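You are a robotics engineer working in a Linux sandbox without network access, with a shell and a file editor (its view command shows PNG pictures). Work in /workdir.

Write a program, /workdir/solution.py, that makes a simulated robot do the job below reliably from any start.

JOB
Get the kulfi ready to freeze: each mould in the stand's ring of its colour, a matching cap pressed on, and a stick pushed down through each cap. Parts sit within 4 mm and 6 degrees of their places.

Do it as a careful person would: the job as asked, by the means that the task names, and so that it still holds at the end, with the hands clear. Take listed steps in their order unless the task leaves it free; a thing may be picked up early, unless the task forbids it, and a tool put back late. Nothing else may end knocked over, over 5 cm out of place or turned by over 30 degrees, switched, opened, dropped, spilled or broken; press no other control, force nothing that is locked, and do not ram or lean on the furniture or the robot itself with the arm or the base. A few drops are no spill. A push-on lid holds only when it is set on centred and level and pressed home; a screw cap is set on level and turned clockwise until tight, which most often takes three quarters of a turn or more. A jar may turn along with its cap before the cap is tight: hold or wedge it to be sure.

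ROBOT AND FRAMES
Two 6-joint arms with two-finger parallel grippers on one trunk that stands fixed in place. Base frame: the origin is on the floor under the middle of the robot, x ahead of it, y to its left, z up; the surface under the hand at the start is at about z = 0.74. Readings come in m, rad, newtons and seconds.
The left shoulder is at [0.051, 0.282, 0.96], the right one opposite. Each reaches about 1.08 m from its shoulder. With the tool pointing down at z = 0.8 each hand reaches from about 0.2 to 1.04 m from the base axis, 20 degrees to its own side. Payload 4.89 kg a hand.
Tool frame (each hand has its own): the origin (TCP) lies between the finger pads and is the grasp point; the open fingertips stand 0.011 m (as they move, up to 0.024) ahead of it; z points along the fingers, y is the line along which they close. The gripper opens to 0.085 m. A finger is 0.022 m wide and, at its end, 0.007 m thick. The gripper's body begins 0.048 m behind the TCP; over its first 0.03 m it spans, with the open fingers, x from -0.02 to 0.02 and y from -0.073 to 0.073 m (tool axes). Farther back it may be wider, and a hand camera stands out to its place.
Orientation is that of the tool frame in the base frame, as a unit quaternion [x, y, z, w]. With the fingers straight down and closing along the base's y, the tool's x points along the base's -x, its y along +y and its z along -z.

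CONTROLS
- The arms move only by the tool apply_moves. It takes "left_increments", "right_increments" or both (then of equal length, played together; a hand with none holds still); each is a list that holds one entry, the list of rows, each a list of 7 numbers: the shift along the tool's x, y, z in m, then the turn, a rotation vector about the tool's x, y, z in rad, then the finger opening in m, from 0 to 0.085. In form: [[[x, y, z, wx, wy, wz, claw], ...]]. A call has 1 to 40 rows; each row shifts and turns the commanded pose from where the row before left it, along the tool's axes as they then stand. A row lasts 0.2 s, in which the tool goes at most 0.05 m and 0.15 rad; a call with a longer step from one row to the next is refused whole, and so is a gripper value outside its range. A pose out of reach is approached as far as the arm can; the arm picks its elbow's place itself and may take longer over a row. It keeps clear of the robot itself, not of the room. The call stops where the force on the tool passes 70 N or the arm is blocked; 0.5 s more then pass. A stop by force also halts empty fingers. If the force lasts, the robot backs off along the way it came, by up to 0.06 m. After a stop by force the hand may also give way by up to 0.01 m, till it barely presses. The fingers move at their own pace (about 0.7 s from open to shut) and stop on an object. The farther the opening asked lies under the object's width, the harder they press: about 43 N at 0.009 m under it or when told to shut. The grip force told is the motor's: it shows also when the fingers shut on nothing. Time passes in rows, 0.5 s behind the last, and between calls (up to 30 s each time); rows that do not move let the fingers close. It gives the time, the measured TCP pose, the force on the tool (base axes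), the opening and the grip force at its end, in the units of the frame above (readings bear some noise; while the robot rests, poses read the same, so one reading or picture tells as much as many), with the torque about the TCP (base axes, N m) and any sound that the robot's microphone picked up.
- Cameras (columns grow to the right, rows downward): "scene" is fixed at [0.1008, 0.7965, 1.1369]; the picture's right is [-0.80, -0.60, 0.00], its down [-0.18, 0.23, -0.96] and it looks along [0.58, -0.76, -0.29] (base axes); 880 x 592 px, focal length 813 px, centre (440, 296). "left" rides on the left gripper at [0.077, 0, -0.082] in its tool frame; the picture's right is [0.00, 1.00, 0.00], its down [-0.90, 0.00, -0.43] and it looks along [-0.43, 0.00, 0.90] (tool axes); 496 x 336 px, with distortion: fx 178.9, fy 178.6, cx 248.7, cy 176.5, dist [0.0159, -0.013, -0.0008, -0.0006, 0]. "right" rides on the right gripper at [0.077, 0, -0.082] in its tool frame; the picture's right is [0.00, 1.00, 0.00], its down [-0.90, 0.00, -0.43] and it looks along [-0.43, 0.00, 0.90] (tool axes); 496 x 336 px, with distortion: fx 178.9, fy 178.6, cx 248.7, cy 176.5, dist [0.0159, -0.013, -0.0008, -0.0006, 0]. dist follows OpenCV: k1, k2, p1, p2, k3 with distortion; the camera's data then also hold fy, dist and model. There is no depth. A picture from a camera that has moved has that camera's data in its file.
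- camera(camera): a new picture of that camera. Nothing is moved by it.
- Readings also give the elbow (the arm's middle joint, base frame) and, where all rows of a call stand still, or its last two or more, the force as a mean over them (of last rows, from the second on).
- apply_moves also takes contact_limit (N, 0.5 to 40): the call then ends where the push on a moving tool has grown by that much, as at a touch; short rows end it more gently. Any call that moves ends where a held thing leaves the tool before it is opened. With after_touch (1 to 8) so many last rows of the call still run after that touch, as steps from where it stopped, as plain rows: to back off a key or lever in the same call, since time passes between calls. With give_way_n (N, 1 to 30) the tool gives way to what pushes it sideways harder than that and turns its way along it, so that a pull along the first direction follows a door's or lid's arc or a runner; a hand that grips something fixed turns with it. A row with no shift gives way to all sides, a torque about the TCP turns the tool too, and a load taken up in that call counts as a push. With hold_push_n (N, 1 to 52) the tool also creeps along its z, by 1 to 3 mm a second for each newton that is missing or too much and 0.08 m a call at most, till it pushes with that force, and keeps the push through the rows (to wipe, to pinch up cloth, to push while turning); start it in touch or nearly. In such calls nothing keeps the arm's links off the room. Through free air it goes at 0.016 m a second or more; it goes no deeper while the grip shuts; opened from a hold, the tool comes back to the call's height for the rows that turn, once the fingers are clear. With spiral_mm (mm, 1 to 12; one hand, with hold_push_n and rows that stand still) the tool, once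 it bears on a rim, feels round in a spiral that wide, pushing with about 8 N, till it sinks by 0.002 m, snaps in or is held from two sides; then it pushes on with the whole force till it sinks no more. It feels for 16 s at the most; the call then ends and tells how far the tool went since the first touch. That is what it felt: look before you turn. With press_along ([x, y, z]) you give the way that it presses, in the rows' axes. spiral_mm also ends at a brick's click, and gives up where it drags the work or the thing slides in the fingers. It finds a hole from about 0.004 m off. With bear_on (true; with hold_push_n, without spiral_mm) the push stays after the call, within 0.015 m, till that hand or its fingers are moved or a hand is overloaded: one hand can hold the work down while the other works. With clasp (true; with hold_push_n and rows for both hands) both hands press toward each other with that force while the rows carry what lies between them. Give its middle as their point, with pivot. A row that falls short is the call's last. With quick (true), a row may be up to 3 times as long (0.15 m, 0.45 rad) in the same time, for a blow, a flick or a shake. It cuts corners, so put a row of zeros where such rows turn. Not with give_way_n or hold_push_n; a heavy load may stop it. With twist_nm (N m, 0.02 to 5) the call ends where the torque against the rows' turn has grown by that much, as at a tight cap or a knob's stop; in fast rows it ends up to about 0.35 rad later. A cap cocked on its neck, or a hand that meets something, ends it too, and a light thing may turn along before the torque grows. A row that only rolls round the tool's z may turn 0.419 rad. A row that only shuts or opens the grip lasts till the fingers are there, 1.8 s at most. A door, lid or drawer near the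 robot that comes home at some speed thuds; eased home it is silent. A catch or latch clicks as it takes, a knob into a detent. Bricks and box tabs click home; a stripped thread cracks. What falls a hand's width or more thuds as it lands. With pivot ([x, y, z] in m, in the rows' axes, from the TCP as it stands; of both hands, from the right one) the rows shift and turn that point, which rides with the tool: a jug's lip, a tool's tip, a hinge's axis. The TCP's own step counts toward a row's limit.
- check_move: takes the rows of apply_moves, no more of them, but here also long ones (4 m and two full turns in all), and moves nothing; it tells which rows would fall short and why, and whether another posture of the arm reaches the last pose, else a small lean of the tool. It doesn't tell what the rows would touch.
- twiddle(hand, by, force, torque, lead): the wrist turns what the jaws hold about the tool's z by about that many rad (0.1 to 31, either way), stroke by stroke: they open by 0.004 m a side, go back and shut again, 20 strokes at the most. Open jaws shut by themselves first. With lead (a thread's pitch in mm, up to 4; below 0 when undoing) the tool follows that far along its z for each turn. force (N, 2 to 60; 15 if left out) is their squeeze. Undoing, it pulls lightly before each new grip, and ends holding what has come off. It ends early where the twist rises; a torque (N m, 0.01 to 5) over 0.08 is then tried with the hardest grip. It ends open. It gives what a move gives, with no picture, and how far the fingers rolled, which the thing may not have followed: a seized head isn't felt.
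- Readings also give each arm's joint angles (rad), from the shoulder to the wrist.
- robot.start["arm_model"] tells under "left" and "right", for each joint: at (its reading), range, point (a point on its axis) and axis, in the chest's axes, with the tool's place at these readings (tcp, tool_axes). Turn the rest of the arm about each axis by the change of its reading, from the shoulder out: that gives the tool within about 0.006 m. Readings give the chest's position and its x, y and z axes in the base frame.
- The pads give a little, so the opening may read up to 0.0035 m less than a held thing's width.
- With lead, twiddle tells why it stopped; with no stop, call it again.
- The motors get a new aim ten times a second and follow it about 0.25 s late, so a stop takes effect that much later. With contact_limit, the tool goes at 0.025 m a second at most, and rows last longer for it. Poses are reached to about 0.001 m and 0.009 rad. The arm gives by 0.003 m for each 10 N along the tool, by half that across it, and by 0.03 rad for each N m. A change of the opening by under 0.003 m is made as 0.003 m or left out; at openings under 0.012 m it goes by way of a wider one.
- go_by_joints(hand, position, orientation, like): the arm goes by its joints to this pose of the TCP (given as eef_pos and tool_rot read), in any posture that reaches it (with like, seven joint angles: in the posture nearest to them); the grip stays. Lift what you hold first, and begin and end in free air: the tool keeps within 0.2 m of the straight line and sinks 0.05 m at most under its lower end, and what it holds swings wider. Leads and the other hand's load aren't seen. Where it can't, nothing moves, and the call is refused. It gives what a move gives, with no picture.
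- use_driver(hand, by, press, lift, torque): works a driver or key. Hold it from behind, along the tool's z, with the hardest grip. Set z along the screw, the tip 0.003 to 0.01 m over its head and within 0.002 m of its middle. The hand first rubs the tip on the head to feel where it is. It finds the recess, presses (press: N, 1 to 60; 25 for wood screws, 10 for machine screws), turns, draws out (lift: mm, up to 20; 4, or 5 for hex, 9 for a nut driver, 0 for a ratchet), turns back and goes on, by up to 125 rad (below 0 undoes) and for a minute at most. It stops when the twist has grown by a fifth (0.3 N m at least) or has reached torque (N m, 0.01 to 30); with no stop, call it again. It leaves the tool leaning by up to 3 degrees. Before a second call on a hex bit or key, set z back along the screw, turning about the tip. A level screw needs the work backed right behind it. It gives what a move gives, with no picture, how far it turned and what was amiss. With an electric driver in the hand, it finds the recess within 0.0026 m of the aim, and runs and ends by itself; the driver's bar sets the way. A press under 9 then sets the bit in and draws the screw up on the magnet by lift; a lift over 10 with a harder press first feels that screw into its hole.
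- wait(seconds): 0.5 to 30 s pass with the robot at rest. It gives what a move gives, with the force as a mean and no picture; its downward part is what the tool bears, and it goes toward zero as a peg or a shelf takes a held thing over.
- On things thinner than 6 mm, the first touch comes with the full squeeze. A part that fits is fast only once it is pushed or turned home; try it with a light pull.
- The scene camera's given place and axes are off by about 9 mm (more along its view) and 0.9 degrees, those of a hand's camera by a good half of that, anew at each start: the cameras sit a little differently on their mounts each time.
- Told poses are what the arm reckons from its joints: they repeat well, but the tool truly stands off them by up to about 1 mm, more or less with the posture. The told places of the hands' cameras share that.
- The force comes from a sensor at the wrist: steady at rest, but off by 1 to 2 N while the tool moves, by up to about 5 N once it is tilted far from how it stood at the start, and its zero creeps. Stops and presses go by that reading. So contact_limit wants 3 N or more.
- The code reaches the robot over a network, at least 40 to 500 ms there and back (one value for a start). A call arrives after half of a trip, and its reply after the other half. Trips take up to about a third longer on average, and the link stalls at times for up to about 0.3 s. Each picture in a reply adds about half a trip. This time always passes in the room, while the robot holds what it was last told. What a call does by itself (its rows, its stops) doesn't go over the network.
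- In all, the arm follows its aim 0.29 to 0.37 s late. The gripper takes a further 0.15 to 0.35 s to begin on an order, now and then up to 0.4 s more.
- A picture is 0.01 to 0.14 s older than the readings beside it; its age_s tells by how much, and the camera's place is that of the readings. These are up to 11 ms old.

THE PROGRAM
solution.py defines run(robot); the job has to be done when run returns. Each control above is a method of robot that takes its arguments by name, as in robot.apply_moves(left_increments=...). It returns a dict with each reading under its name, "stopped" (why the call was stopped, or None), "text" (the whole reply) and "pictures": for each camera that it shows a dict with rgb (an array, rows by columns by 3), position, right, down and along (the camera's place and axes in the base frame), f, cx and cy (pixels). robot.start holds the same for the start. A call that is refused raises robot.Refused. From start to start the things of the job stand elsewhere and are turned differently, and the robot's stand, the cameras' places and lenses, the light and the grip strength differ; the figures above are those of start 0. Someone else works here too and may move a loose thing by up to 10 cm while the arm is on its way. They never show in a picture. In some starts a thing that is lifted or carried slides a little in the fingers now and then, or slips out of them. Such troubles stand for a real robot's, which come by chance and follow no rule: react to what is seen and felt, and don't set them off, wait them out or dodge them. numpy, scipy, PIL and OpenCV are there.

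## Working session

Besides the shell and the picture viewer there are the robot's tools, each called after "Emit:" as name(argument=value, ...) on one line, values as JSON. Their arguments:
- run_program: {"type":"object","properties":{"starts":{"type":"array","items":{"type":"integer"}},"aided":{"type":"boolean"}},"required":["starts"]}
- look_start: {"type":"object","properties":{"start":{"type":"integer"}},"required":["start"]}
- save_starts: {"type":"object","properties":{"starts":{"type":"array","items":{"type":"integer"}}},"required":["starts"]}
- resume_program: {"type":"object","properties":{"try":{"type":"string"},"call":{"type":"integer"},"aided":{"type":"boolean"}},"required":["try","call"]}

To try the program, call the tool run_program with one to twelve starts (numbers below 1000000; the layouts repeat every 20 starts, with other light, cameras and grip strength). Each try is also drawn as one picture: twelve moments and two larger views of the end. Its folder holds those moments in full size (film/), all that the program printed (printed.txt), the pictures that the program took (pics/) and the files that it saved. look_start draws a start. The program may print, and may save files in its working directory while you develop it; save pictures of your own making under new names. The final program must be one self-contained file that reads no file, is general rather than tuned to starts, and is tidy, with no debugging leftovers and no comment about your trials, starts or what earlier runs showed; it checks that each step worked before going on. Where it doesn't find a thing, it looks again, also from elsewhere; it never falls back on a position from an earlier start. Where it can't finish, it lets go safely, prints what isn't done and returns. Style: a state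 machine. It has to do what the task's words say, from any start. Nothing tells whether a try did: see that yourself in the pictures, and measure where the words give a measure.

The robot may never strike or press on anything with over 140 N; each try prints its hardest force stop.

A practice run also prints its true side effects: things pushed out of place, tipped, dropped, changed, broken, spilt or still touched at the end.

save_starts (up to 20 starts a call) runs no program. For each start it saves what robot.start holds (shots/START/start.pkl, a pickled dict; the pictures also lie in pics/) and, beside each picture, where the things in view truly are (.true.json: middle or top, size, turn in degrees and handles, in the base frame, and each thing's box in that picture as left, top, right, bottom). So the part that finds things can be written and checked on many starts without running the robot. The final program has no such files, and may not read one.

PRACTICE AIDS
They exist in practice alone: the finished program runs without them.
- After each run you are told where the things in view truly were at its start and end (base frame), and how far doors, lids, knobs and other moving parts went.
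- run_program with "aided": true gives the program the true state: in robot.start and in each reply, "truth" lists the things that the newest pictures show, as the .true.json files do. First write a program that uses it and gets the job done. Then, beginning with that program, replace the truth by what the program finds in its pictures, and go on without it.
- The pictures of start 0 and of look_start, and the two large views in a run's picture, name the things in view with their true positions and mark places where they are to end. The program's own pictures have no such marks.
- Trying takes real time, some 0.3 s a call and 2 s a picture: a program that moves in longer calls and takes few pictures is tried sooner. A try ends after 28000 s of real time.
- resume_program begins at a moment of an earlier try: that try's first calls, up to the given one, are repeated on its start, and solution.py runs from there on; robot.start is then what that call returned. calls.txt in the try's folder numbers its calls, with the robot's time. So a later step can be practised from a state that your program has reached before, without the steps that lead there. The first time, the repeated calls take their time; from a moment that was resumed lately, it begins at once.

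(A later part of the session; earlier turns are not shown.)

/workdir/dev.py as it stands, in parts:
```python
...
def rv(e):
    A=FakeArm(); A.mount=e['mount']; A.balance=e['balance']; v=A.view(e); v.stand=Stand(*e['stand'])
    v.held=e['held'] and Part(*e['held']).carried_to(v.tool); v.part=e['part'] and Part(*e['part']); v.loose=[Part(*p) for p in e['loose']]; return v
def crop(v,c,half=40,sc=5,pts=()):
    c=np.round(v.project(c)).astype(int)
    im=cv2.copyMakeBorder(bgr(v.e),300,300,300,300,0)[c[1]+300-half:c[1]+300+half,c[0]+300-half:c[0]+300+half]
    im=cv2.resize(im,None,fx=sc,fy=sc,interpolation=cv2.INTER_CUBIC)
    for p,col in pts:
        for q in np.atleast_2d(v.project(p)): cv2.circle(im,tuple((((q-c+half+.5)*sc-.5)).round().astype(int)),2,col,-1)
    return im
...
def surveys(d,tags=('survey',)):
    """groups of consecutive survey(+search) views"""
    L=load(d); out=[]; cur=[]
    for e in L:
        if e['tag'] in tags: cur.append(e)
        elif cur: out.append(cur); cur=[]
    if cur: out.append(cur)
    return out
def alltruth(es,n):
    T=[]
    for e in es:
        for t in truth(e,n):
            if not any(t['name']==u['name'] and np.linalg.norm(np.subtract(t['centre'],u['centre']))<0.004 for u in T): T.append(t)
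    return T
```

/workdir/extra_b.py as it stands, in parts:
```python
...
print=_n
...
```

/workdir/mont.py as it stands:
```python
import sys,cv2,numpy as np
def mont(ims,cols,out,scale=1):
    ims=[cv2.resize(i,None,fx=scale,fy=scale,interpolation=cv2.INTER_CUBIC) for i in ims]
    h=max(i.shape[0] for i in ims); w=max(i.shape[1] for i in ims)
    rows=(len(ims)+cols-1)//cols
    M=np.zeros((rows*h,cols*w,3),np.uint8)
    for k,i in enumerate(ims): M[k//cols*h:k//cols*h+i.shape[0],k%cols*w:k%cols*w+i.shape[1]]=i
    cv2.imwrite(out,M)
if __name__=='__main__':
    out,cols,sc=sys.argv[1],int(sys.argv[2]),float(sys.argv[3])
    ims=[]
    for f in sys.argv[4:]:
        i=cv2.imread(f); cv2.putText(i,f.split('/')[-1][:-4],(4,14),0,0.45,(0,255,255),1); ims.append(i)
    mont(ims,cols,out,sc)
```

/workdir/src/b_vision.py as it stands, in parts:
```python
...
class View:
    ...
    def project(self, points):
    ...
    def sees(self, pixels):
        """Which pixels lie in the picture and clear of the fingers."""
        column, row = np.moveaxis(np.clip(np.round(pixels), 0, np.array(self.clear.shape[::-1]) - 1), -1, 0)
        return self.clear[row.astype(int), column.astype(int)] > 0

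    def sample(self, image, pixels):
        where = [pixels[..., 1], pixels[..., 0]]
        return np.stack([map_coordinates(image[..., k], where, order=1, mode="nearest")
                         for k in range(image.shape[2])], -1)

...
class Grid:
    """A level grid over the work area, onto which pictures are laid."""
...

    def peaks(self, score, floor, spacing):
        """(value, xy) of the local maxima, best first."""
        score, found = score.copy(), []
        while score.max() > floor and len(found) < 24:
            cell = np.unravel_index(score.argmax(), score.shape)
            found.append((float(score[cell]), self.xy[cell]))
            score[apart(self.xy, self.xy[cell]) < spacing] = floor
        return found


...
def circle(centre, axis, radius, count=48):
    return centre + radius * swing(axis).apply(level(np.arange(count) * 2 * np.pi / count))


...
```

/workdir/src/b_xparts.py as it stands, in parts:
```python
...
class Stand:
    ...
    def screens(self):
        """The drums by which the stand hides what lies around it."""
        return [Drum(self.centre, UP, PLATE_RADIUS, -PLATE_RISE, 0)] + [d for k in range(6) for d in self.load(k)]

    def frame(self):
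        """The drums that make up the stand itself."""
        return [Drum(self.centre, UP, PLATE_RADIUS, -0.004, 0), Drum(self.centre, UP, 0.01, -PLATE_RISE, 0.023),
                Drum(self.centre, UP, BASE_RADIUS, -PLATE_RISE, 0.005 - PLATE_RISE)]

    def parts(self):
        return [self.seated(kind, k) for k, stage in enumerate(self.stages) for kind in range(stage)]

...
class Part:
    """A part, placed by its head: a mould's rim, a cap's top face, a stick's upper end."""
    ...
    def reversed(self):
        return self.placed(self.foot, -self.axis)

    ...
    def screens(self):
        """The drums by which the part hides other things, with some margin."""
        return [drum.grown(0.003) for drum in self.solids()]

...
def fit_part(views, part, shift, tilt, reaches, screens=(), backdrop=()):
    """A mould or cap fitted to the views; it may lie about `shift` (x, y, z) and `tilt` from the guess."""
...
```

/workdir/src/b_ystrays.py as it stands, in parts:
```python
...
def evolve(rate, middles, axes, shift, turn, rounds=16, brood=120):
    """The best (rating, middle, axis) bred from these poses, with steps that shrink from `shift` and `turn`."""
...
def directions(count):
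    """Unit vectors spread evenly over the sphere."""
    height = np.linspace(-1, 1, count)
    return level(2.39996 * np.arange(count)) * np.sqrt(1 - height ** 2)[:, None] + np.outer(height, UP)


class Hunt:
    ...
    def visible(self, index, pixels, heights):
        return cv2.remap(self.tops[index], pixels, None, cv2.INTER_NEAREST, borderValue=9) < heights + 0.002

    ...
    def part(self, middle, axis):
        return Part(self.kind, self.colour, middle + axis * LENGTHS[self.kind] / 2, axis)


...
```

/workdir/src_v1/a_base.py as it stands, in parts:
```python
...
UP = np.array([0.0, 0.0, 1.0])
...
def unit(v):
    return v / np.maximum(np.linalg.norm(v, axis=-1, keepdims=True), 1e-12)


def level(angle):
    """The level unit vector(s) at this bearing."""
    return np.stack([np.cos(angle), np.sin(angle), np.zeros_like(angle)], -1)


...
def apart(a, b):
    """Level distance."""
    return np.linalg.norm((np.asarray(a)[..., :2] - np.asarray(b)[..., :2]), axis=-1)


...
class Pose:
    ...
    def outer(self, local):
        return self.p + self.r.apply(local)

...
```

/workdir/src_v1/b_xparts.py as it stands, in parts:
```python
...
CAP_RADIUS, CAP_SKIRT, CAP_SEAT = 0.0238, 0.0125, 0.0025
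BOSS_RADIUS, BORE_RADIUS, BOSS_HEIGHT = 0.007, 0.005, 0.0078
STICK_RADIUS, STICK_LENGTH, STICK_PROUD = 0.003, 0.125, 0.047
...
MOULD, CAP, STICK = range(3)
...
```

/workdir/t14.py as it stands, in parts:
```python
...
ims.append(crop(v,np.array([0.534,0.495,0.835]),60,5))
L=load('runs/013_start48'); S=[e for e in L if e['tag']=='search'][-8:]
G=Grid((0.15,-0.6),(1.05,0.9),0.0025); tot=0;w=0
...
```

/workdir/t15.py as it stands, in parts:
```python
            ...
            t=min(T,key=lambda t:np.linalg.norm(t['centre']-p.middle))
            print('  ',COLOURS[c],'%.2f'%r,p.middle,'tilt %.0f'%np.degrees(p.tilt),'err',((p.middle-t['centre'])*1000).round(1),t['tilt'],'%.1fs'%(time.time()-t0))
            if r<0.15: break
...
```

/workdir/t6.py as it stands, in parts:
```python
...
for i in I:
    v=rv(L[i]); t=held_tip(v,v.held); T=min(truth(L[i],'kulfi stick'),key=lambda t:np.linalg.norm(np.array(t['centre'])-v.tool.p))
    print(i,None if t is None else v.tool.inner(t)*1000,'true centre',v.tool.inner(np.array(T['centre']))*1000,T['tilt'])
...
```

```bash
cd /workdir && cat >> src/b_ystrays.py <<'E'


def ridge(left, middle, right):
    """How much the colours across a line look like a stick before anything else, from 0 to 1."""
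    contrast = np.sqrt(((middle - left) * (middle - right)).mean(-1).clip(0))
    r, g, b = np.moveaxis(middle, -1, 0)
    straw = np.minimum.reduce([(r - g) / 0.06, (0.4 - r + g) / 0.1, (g - b - 0.6 * (r - g)) / 0.05, (g + 0.55) / 0.25])
    return straw.clip(0, 1) * contrast / (contrast + 0.1)


class StickHunt(Hunt):
    """Finds a stick by the ridge that it draws in each view."""
    ALONG = (np.arange(40) - 19.5) * STICK_LENGTH / 32

    def clues(self, index):
        shade, best = self.views[index].shade, 0.0
        for way in level(np.arange(12) * np.pi / 12)[:, :2]:
            brush = cv2.line(np.zeros((11, 11), np.float32), *np.round(5 + np.outer([-5, 5], way)).astype(int).tolist(), 1)
            middle = cv2.filter2D(shade, -1, brush / brush.sum())
            side = np.round(4.2 * way * [1, -1]).astype(int)
            best = np.maximum(best, ridge(np.roll(middle, side, (0, 1)), middle, np.roll(middle, -side, (0, 1))))
        return best.astype(np.float32)

    def ridges(self, middles, axes, along):
        """For each stick and each stretch of four places along it, the ridges' sum over the views and their number."""
        points, total, count = middles[:, None] + along[:, None] * axes[:, None], 0.0, 0.0
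        for index, view in enumerate(self.views):
            pixels = view.project(points)
            way = pixels[:, -1:] - pixels[:, :1]
            width = 2 + STICK_RADIUS * view.focal[0] / np.linalg.norm(points - view.place, axis=-1, keepdims=True)
            lines = [(pixels + k * width * unit(way)[..., ::-1] * [1, -1]).astype(np.float32) for k in (-1, 0, 1)]
            seen = self.visible(index, lines[1], points[..., 2]).reshape(len(axes), -1, 4).mean(2) > 0.7
            seen &= np.linalg.norm(way, axis=-1) > 0.4 * len(along)
            colours = [cv2.remap(view.shade, line, None, cv2.INTER_LINEAR).reshape(len(axes), -1, 4, 3).mean(2) for line in lines]
            total, count = total + seen * ridge(*colours), count + seen
        return total, count

    def rate(self, middles, axes):
        total, count = self.ridges(middles, axes, self.ALONG)
        marks = (total - 0.15 * count) / (count + 1.5)
        sunk = self.table - middles[:, 2] + abs(axes[:, 2]) * STICK_LENGTH / 2
        return 2 * marks[:, 1:-1].mean(1) - 0.6 * marks[:, [0, -1]].max(1).clip(0) - 20 * sunk.clip(0)

    def fit(self, middle, axis):
        middles = middle + np.outer(np.linspace(-0.05, 0.05, 41), axis)
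        rating, *pose = evolve(self.rate, middles, np.tile(axis, (41, 1)), 0.005, 0.08)
        return rating, self.part(*pose)

    def find(self, grid):
        heights, axes = self.table + np.arange(0.003, 0.12, 0.004), directions(1600)[800:]
        volume = self.volume(grid, heights)
        origin, pitch = np.array([heights[0], *grid.xy[0, 0]]), np.array([0.004, grid.pitch, grid.pitch])
        seeds = []
        for _, xy in grid.peaks(volume.max(0), 0.1, 0.025, 80):
            point = np.array([*xy, heights[volume[:, apart(grid.xy, xy) == 0].argmax()]])
            line = point + np.linspace(-0.05, 0.05, 25)[:, None, None] * axes
            marks = map_coordinates(volume, np.moveaxis((line[..., [2, 0, 1]] - origin) / pitch, -1, 0), order=1).mean(0)
            seeds.append((marks.max(), point, axes[marks.argmax()]))
        seeds = sorted(seeds, key=lambda seed: -seed[0])[:16]
        self.fits = [self.fit(*seed[1:]) for seed in seeds]
        return max(self.fits, key=lambda fit: fit[0], default=(0.0, None))
E
python3 - <<'E'
p='/workdir/src/b_vision.py'; s=open(p).read()
s=s.replace("def peaks(self, score, floor, spacing):","def peaks(self, score, floor, spacing, most=24):").replace("len(found) < 24","len(found) < most")
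open(p,'w').write(s)
E
cat > t16.py <<'E'
from dev import *
import time
for d,i in (('48',-1),('52',-1),('54',-1),('49',-1)):
    S=surveys('runs/013_start'+d,('survey','search'))[i]; V=[rv(e) for e in S]; st=V[0].stand
    T=alltruth(S,'kulfi stick'); print(d,[(t['centre'],t['tilt']) for t in T if t['tilt']>5])
    up=[Part(STICK,None,np.array(t['centre'])+0.0625*UP,UP) for t in T if t['tilt']<5]
    st.stages=[min(s,2) for s in st.stages]
    G=Grid(st.centre[:2]-[0.3,0.5],st.centre[:2]+[0.25,0.3],0.003)
    t0=time.time(); H=StickHunt(V[8:],STICK,None,st.table,st.parts()+up,st.frame()); H.find(G); print('%.1fs'%(time.time()-t0)); shown=[]
    for r,p in sorted(H.fits,key=lambda f:-f[0]):
        if any(np.linalg.norm(p.middle-q.middle)<0.01 for q in shown): continue
        shown.append(p); t=min(T,key=lambda t:np.linalg.norm(t['centre']-p.middle)); e=p.middle-t['centre']
        print('  %.2f'%r,p.middle,p.axis.round(2),'tilt %.0f'%np.degrees(p.tilt),*(['err',(e*1000).round(1),t['tilt']] if np.linalg.norm(e)<0.04 else []))
E
time python3 t16.py
```

```text
48 [([0.667, 0.127, 0.793], 33), ([0.59, 0.106, 0.743], 90)]
3.1s
  1.05 [0.5894 0.1053 0.7454] [-1.    0.07 -0.  ] tilt 90 err [-0.6 -0.7  2.4] 90
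  0.92 [0.6654 0.1278 0.7974] [-0.19  0.56  0.81] tilt 36 err [-1.6  0.8  4.4] 33
  0.65 [0.7849 0.0014 0.7599] [-0.02  0.99  0.12] tilt 83
  0.62 [0.5654 0.0112 0.7477] [ 0.    1.   -0.01] tilt 91
  0.61 [0.6434 0.0875 0.7525] [-0.99  0.07  0.09] tilt 85
  0.60 [ 0.7523 -0.0931  0.7417] [0.01 1.   0.03] tilt 88
  0.60 [0.6241 0.0882 0.7529] [ 0.99 -0.08 -0.09] tilt 95 err [ 34.1 -17.8   9.9] 90
  0.59 [ 0.7519 -0.0805  0.779 ] [ 0.02  1.   -0.02] tilt 91 err [-11.1 -20.5 -31. ] 0
  0.54 [ 0.785  -0.0264  0.8159] [-0.14  0.52  0.84] tilt 32
  0.52 [0.6661 0.0853 0.7491] [ 1.   -0.05 -0.02] tilt 91
  0.49 [ 0.7547 -0.001   0.7799] [0.05 1.   0.04] tilt 88 err [-10.3 -13.  -31.1] 0
52 [([0.706, 0.207, 0.821], 90), ([0.594, 0.194, 0.743], 90), ([0.791, 0.19, 0.821], 90), ([0.654, 0.103, 0.743], 90), ([0.768, -0.01, 0.751], 90)]
2.9s
  0.98 [0.5935 0.1926 0.7466] [-0.15 -0.99  0.03] tilt 89 err [-0.5 -1.4  3.6] 90
  0.97 [0.656  0.1027 0.7414] [ 0.99 -0.1  -0.  ] tilt 90 err [ 2.  -0.3 -1.6] 90
  0.79 [ 0.8304 -0.0521  0.763 ] [0.03 1.   0.05] tilt 87
  0.71 [0.7119 0.0318 0.7465] [ 1.   -0.02 -0.01] tilt 90
  0.68 [ 0.8286 -0.1498  0.7638] [-0.08  0.94  0.34] tilt 70
  0.67 [ 0.8296 -0.1066  0.7649] [-0.    0.99  0.15] tilt 82
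  0.61 [ 0.8149 -0.0598  0.8254] [ 0.02 -1.    0.01] tilt 89
  0.57 [ 0.8852 -0.1307  0.7482] [ 0.01  1.   -0.03] tilt 91
  0.53 [ 0.8886 -0.1072  0.7427] [-0.01  1.    0.04] tilt 88
  0.38 [0.8407 0.2003 0.811 ] [-0.58 -0.6   0.55] tilt 57
  0.34 [0.61   0.1901 0.7941] [ 0.28 -0.46  0.84] tilt 33
54 [([0.668, 0.164, 0.821], 90), ([0.586, 0.189, 0.821], 90)]
2.8s
  0.80 [ 0.5834 -0.0044  0.7488] [-0.98 -0.19 -0.01] tilt 90
  0.77 [0.6126 0.003  0.749 ] [ 0.98  0.18 -0.03] tilt 92
  0.68 [ 0.7684 -0.0765  0.7622] [ 0.19 -0.98 -0.01] tilt 90
  0.65 [ 0.5362 -0.0955  0.7487] [ 0.18 -0.98 -0.01] tilt 90
  0.58 [ 0.7815 -0.1437  0.7753] [-0.19  0.84  0.51] tilt 59
  0.57 [ 0.7382 -0.1583  0.7611] [-0.22  0.96  0.18] tilt 79
  0.53 [ 0.5426 -0.1294  0.7467] [-0.19  0.98  0.08] tilt 86
  0.46 [ 0.7285 -0.0419  0.7803] [-0.01 -1.   -0.02] tilt 91
  0.43 [ 0.7332 -0.0511  0.7948] [ 0.25 -0.91  0.31] tilt 72
  0.31 [0.7287 0.01   0.7832] [0.23 0.79 0.57] tilt 55
49 []
2.9s
  0.80 [ 0.7152 -0.0845  0.747 ] [0.03 1.   0.01] tilt 89
  0.71 [0.7141 0.0081 0.7445] [-0.05  1.    0.08] tilt 86
  0.68 [0.5573 0.0796 0.7492] [-1.    0.02 -0.03] tilt 92
  0.63 [ 0.4834 -0.0049  0.7468] [0.02 1.   0.01] tilt 89
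  0.62 [0.5941 0.0809 0.7494] [-1.   -0.06  0.03] tilt 88
  0.62 [0.4928 0.4688 0.7918] [ 0.09 -0.88  0.46] tilt 63
  0.61 [0.496  0.4316 0.8193] [ 0.02 -0.87  0.49] tilt 60
  0.60 [ 0.6726 -0.0725  0.7523] [-0.07 -0.99  0.1 ] tilt 84
  0.58 [ 0.6762 -0.0092  0.7421] [-0.04  1.    0.  ] tilt 90
  0.52 [ 0.6686 -0.1027  0.762 ] [-0.17  0.94  0.29] tilt 73
real	0m14.381s
user	0m14.304s
sys	0m0.272s
```

```bash
cd /workdir && python3 - <<'E'
p='/workdir/src/b_ystrays.py'; s=open(p).read()
s=s.replace('''    def rate(self, middles, axes):
        total, count = self.ridges(middles, axes, self.ALONG)
        marks = (total - 0.15 * count) / (count + 1.5)
''','''    def rate(self, middles, axes):
        total, count = self.ridges(middles, axes, self.ALONG)
        old, old_count = self.before.ridges(middles, axes, self.ALONG)
        marks = (total - count * np.maximum(0.1, old / (old_count + 0.5))) / (count + 1.5)
''')
s=s.replace("""        volume = self.volume(grid, heights)
        origin""","""        volume = self.volume(grid, heights) - self.before.volume(grid, heights)
        origin""").replace("grid.peaks(volume.max(0), 0.1, 0.025, 80)","grid.peaks(volume.max(0), 0.08, 0.02, 80)")
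open(p,'w').write(s)
E
cat > t16.py <<'E'
from dev import *
import time
def hunt(S,sl):
    V=[rv(e) for e in S]; st=V[0].stand; T=alltruth(S,'kulfi stick')
    up=[Part(STICK,None,np.array(t['centre'])+0.0625*UP,UP) for t in T if t['tilt']<5]
    st.stages=[min(s,2) for s in st.stages]
    return StickHunt(V[sl],STICK,None,st.table,st.parts()+up,st.frame()),st,T
for d,j,i in (('52',3,-1),('54',3,-1),('49',2,-1)):
  for sl in (slice(8,16),slice(0,16)):
    G_=surveys('runs/013_start'+d,('survey','search'))
    H,st,T=hunt(G_[i],sl); H.before=hunt(G_[j],sl)[0]; print(d,[(t['centre'],t['tilt']) for t in T if t['tilt']>5])
    G=Grid(st.centre[:2]-[0.3,0.5],st.centre[:2]+[0.25,0.3],0.003)
    t0=time.time();  H.find(G); print('%.1fs'%(time.time()-t0)); shown=[]
    for r,p in sorted(H.fits,key=lambda f:-f[0]):
        if any(np.linalg.norm(p.middle-q.middle)<0.01 for q in shown) or len(shown)>7: continue
        shown.append(p); t=min(T,key=lambda t:np.linalg.norm(t['centre']-p.middle)); e=p.middle-t['centre']
        print('  %.2f'%r,p.middle,p.axis.round(2),'tilt %.0f'%np.degrees(p.tilt),*(['err',(e*1000).round(1),t['tilt']] if np.linalg.norm(e)<0.04 else []))
E
time python3 t16.py
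```

```text
52 [([0.706, 0.207, 0.821], 90), ([0.594, 0.194, 0.743], 90), ([0.791, 0.19, 0.821], 90), ([0.654, 0.103, 0.743], 90), ([0.768, -0.01, 0.751], 90)]
6.1s
  1.06 [0.5929 0.1915 0.7465] [-0.14 -0.99  0.02] tilt 89 err [-1.1 -2.5  3.5] 90
  1.02 [0.6556 0.1025 0.7418] [ 1.   -0.1  -0.01] tilt 90 err [ 1.6 -0.5 -1.2] 90
  0.66 [0.6003 0.1792 0.7722] [0.31 0.8  0.51] tilt 59 err [  6.3 -14.8  29.2] 90
  0.51 [0.6799 0.0801 0.7711] [ 0.77 -0.46  0.44] tilt 64
  0.48 [0.842  0.2024 0.8095] [ 0.03 -0.78  0.63] tilt 51
  0.47 [0.8338 0.184  0.8244] [ 0.01 -0.78  0.63] tilt 51
  0.44 [0.8317 0.1742 0.832 ] [-0.61 -0.58  0.54] tilt 57
  0.36 [0.6075 0.1608 0.799 ] [ 0.25 -0.34  0.91] tilt 25
52 [([0.706, 0.207, 0.821], 90), ([0.594, 0.194, 0.743], 90), ([0.791, 0.19, 0.821], 90), ([0.654, 0.103, 0.743], 90), ([0.768, -0.01, 0.751], 90)]
11.8s
  1.19 [0.6543 0.1018 0.7446] [ 0.99 -0.14 -0.02] tilt 91 err [ 0.3 -1.2  1.6] 90
  1.09 [0.593  0.1905 0.748 ] [0.15 0.99 0.01] tilt 89 err [-1.  -3.5  5. ] 90
  0.82 [0.6592 0.0967 0.7522] [-0.98  0.01  0.2 ] tilt 79 err [ 5.2 -6.3  9.2] 90
  0.26 [ 0.826  -0.1354  0.8173] [-0.26  0.29  0.92] tilt 23
  0.21 [ 0.8373 -0.0024  0.8104] [-0.29  0.06  0.95] tilt 17
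  0.17 [ 0.8329 -0.1773  0.8209] [-0.28  0.17  0.95] tilt 19
54 [([0.668, 0.164, 0.821], 90), ([0.586, 0.189, 0.821], 90)]
6.1s
  0.61 [0.6814 0.1617 0.8202] [-0.99  0.12 -0.01] tilt 90 err [13.4 -2.3 -0.8] 90
  0.43 [0.6072 0.1237 0.8171] [-0.29  0.96  0.04] tilt 87
  0.41 [ 0.7356 -0.0808  0.8452] [-0.07  0.81  0.58] tilt 55
  0.40 [ 0.7365 -0.081   0.8225] [-0.01  0.03  1.  ] tilt 2 err [-8.5 32.  12.5] 0
  0.40 [0.6024 0.1403 0.8197] [ 0.3  -0.95  0.07] tilt 86
  0.39 [0.568  0.2401 0.8152] [0.02 0.13 0.99] tilt 7
  0.37 [ 0.7305 -0.0556  0.8006] [-0.22  0.71  0.67] tilt 48
  0.36 [ 0.7638 -0.1803  0.8148] [-0.02  0.03  1.  ] tilt 2 err [3.8 4.7 3.8] 2
54 [([0.668, 0.164, 0.821], 90), ([0.586, 0.189, 0.821], 90)]
11.6s
  0.60 [0.6693 0.1633 0.8206] [ 0.98 -0.17  0.04] tilt 87 err [ 1.3 -0.7 -0.4] 90
  0.55 [0.5854 0.193  0.8187] [-0.32  0.95  0.  ] tilt 90 err [-0.6  4.  -2.3] 90
  0.43 [0.6185 0.1719 0.82  ] [-0.98  0.18  0.08] tilt 86 err [ 32.5 -17.1  -1. ] 90
  0.39 [ 0.7631 -0.19    0.8203] [-0.13 -0.04  0.99] tilt 8 err [ 3.1 -5.   9.3] 2
  0.34 [0.7116 0.1431 0.8342] [-0.61 -0.54  0.58] tilt 55
  0.31 [0.7299 0.1592 0.8162] [-0.62 -0.48  0.62] tilt 52
  0.30 [0.7205 0.144  0.798 ] [-0.56  0.48  0.68] tilt 47
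  0.29 [0.5706 0.2408 0.8193] [ 0.19 -0.45  0.87] tilt 29
49 []
5.9s
  0.43 [0.6907 0.0135 0.794 ] [0.14 0.89 0.42] tilt 65 err [  7.7   2.5 -16. ] 0
  0.42 [ 0.6831 -0.0286  0.802 ] [ 0.01 -0.08  1.  ] tilt 5 err [ 0.1 32.4 -9. ] 1
  0.37 [0.6774 0.0003 0.8344] [-0.23  0.88  0.41] tilt 66 err [ -5.6 -10.7  24.4] 0
  0.33 [ 0.6762 -0.0476  0.7713] [-0.13 -0.93  0.35] tilt 69
  0.29 [ 0.6957 -0.0563  0.8103] [ 0.34 -0.82  0.46] tilt 63 err [12.7  4.7 -0.7] 1
  0.28 [ 0.6834 -0.1327  0.8021] [-0.06 -0.06  1.  ] tilt 5 err [  0.4 -35.7  -7.9] 0
  0.28 [0.4959 0.4367 0.801 ] [-0.   -1.   -0.03] tilt 92
  0.23 [ 0.6731 -0.1123  0.794 ] [-0.39  0.74  0.55] tilt 57 err [ -9.9 -15.3 -16. ] 0
49 []
11.9s
  0.49 [ 0.6509 -0.0184  0.8341] [-0.05  1.    0.03] tilt 88
  0.49 [0.6517 0.0106 0.8323] [ 0.02  1.   -0.07] tilt 94 err [-31.3  -0.4  22.3] 0
  0.42 [0.4739 0.4814 0.8442] [0.03 1.   0.03] tilt 88
  0.40 [0.6589 0.4621 0.8356] [ 0.01  1.   -0.02] tilt 91
  0.40 [ 0.8207 -0.0684  0.8038] [-0.06  1.    0.08] tilt 86
  0.39 [0.5711 0.2909 0.7843] [-0.24  0.69  0.68] tilt 47
  0.38 [ 0.8178 -0.1221  0.8051] [ 0.11  0.99 -0.04] tilt 93
  0.30 [ 0.6833 -0.0287  0.8036] [-0.02 -0.16  0.99] tilt 10 err [ 0.3 32.3 -7.4] 1
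real	0m59.146s
user	0m58.965s
sys	0m0.376s
```

```bash
cd /workdir && cat >> src/b_ystrays.py <<'E'


def bore_shade(views, cap):
    """How much darker the views are at the mouth of a cap's bore than around it."""
    shades = []
    for view in views:
        mouth = cap.head + (BOSS_HEIGHT if (view.place - cap.head) @ cap.axis > 0 else -CAP_SEAT) * cap.axis
        inner, outer = (view.project(circle(mouth, cap.axis, radius, 12)) for radius in (0.002, 0.0075))
        if view.sees(outer).all():
            shades.append(np.percentile(view.sample(view.shade, outer).mean(-1), 30) - view.sample(view.shade, inner).mean())
    return np.mean(shades or [0.0])
E
cat > t17.py <<'E'
from dev import *
ims=[];R=[]
for d in sorted(glob.glob('runs/012_*'))+sorted(glob.glob('runs/011_*'))[:5]:
    for S in surveys(d,('examine',)):
        if len(S)<2 or S[0]['part'][0]!=CAP: continue
        V=[rv(e) for e in S[:2]]; p,fit=fit_part(V,V[0].part,(.004,.004,.003),0.15,(6,4,3,2,1.5),V[0].stand.screens())
        a,b=bore_shade(V,p),bore_shade(V,p.reversed())
        T=[t for t in alltruth(S[:2],'kulfi cap') if np.linalg.norm(t['centre']-p.middle)<0.015]
        R.append((a-b,a,b,fit.support,d[-2:],[t['tilt'] for t in T],np.hstack([crop(v,p.head,36,2) for v in V])))
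R.sort(key=lambda r:r[0])
for r in R[:14]: print(np.round(r[:4],2),r[4:6])
print(len(R),np.percentile([r[0] for r in R],[25,50,75]))
mont([r[-1] for r in R[:16]],4,'pics/m.png')
E
time python3 t17.py
```

```text
[-0.63 -0.11  0.52  0.5 ] ('46', [])
[0.27 0.35 0.08 0.87] ('t0', [15])
[0.32 0.34 0.02 0.9 ] ('21', [14])
[0.33 0.39 0.06 0.92] ('t0', [15])
[0.35 0.37 0.02 0.95] ('22', [])
[0.35 0.37 0.02 0.89] ('44', [])
[0.35 0.54 0.19 0.65] ('43', [0])
[0.35 0.41 0.05 0.9 ] ('t0', [15])
[0.35 0.36 0.01 0.86] ('t0', [15])
[0.36 0.39 0.03 0.91] ('44', [])
[0.36 0.46 0.09 0.94] ('21', [])
[0.37 0.38 0.01 0.91] ('t0', [15])
[0.37 0.39 0.02 0.92] ('t0', [15])
[0.38 0.42 0.05 0.91] ('45', [13])
76 [0.4304 0.5367 0.6334]
real	0m9.833s
user	0m9.754s
sys	0m0.216s
```

View /workdir/pics/m.png

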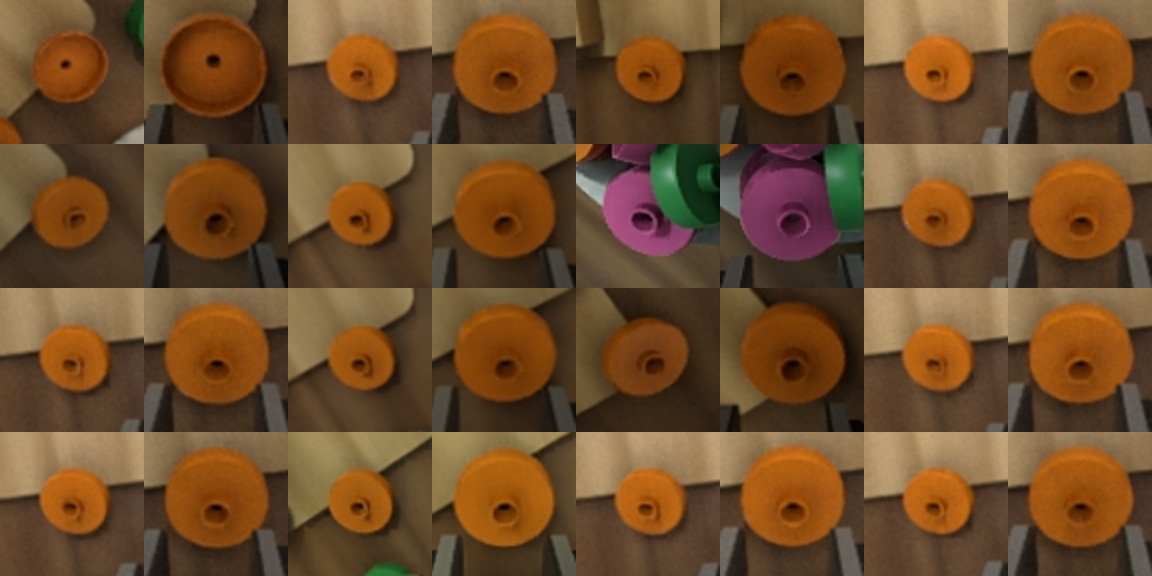

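```bash
cd /workdir && ls -la . src && cat build.sh mkexp.sh && wc -l src/*.py && cat src/a_base.py
```

```text
.:
total 228
drwxr-xr-x  8 agent agent  4096 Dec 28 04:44 .
drwxr-xr-x 22 root  root   4096 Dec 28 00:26 ..
-rwxr-xr-x  1 agent agent   264 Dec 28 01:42 build.sh
-rw-r--r--  1 agent agent  3535 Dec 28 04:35 dev.py
-rw-r--r--  1 agent agent   579 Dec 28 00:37 dump.py
-rw-r--r--  1 agent agent  2793 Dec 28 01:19 exp_collect.py
-rw-r--r--  1 agent agent  1445 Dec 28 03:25 exp_drop.py
-rw-r--r--  1 agent agent   535 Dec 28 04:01 extra_b.py
-rw-r--r--  1 agent agent  1487 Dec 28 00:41 g1.py
-rw-r--r--  1 agent agent  2385 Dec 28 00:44 g2.py
-rw-r--r--  1 agent agent  4740 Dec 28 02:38 harness.py
-rw-r--r--  1 agent agent  2634 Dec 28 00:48 lib0.py
-rwxr-xr-x  1 agent agent   301 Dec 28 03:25 mkexp.sh
-rw-r--r--  1 agent agent   669 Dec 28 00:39 mont.py
drwxr-xr-x  2 agent agent  4096 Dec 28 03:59 pics
drwxr-xr-x 42 agent agent  4096 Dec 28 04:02 runs
drwxr-xr-x 22 agent agent  4096 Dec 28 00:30 shots
-rw-r--r--  1 agent agent 69795 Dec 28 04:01 solution.py
drwxr-xr-x  2 agent agent  4096 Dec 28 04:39 src
drwxr-xr-x  2 agent agent  4096 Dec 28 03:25 src_v1
drwxr-xr-x  3 agent agent  4096 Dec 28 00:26 start0
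-rw-r--r--  1 agent agent   812 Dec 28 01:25 t1.py
-rw-r--r--  1 agent agent   351 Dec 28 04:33 t10.py
-rw-r--r--  1 agent agent   655 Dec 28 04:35 t11.py
-rw-r--r--  1 agent agent   697 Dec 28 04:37 t12.py
-rw-r--r--  1 agent agent  1829 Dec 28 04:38 t13.py
-rw-r--r--  1 agent agent  1116 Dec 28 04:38 t14.py
-rw-r--r--  1 agent agent  1101 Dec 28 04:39 t15.py
-rw-r--r--  1 agent agent  1136 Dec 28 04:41 t16.py
-rw-r--r--  1 agent agent   763 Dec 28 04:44 t17.py
-rw-r--r--  1 agent agent  2156 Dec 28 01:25 t2.py
-rw-r--r--  1 agent agent   743 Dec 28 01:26 t3.py
-rw-r--r--  1 agent agent   971 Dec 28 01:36 t4.py
-rw-r--r--  1 agent agent  2314 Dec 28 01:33 t5.py
-rw-r--r--  1 agent agent   519 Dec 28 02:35 t6.py
-rw-r--r--  1 agent agent   992 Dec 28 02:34 t7.py
-rw-r--r--  1 agent agent   499 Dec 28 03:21 t8.py
-rw-r--r--  1 agent agent  1158 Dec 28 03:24 t9.py
-rw-r--r--  1 agent agent  2513 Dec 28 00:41 vis0.py

src:
total 92
drwxr-xr-x 2 agent agent  4096 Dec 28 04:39 .
drwxr-xr-x 8 agent agent  4096 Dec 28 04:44 ..
-rw-r--r-- 1 agent agent  2165 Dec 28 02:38 a_base.py
-rw-r--r-- 1 agent agent 11942 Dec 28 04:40 b_vision.py
-rw-r--r-- 1 agent agent 16619 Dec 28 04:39 b_xparts.py
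-rw-r--r-- 1 agent agent 10031 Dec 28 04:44 b_ystrays.py
-rw-r--r-- 1 agent agent  6616 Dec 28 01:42 c_arm.py
-rw-r--r-- 1 agent agent 27213 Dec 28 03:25 d_job.py
#!/bin/sh
# build.sh dev|final
cd /workdir
cat src/a_base.py src/b_vision.py src/b_xparts.py src/c_arm.py src/d_job.py > solution.py
[ "$1" = dev ] && cat harness.py >> solution.py
python3 -c "import ast;ast.parse(open('solution.py').read())" && wc -l solution.py
#!/bin/sh
# mkexp.sh "(pm,pc,ps)" "extra python"
./build.sh dev >/dev/null; python3 - "$1" "$2" <<'F'
import sys
open('solution.py','a').write(open('exp_drop.py').read().replace('__P__',sys.argv[1]).replace('__X__',sys.argv[2].replace('\\n','\n')))
import ast; ast.parse(open('solution.py').read())
F
   77 src/a_base.py
  242 src/b_vision.py
  336 src/b_xparts.py
  172 src/b_ystrays.py
  140 src/c_arm.py
  551 src/d_job.py
 1518 total
"""Kulfi set: moulds into their rings, caps pressed on, sticks pushed through the caps."""
from collections import Counter
from dataclasses import dataclass, field
from enum import Enum, auto
from itertools import product

import cv2
import numpy as np
from scipy.ndimage import gaussian_filter1d, map_coordinates
from scipy.optimize import least_squares, linear_sum_assignment
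from scipy.spatial.transform import Rotation

UP = np.array([0.0, 0.0, 1.0])
DOWNWARD = Rotation.from_quat([0, 1, 0, 0])


class Setback(Exception):
    """A step did not work; the state machine may try it again."""


# ------------------------------------------------------------------ geometry

def unit(v):
    return v / np.maximum(np.linalg.norm(v, axis=-1, keepdims=True), 1e-12)


def level(angle):
    """The level unit vector(s) at this bearing."""
    return np.stack([np.cos(angle), np.sin(angle), np.zeros_like(angle)], -1)


def bearing(v):
    return np.arctan2(v[1], v[0])


def wrap(angle):
    return (angle + np.pi) % (2 * np.pi) - np.pi


def apart(a, b):
    """Level distance."""
    return np.linalg.norm((np.asarray(a)[..., :2] - np.asarray(b)[..., :2]), axis=-1)


def swing(axis):
    """The shortest rotation that takes UP to this unit vector."""
    sine = np.hypot(axis[0], axis[1])
    hinge = np.array([-axis[1], axis[0], 0.0]) / sine if sine > 1e-9 else level(0.0)
    return Rotation.from_rotvec(hinge * np.arctan2(sine, axis[2]))


def attitude(heading, lean=0.0, axis=UP):
    """The tool points down the axis, its camera faces `heading`, its fingers lean that way."""
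    return swing(axis) * Rotation.from_euler("ZY", [heading, -lean]) * DOWNWARD


@dataclass(frozen=True)
class Pose:
    p: np.ndarray
    r: Rotation

    def outer(self, local):
        return self.p + self.r.apply(local)

    def inner(self, point):
        return self.r.inv().apply(point - self.p)

    def shifted(self, by):
        return Pose(self.p + by, self.r)

    def at_height(self, z):
        return Pose(np.array([self.p[0], self.p[1], z]), self.r)

    @property
    def back(self):
        """From the fingers toward the wrist."""
        return -self.r.apply(UP)
```

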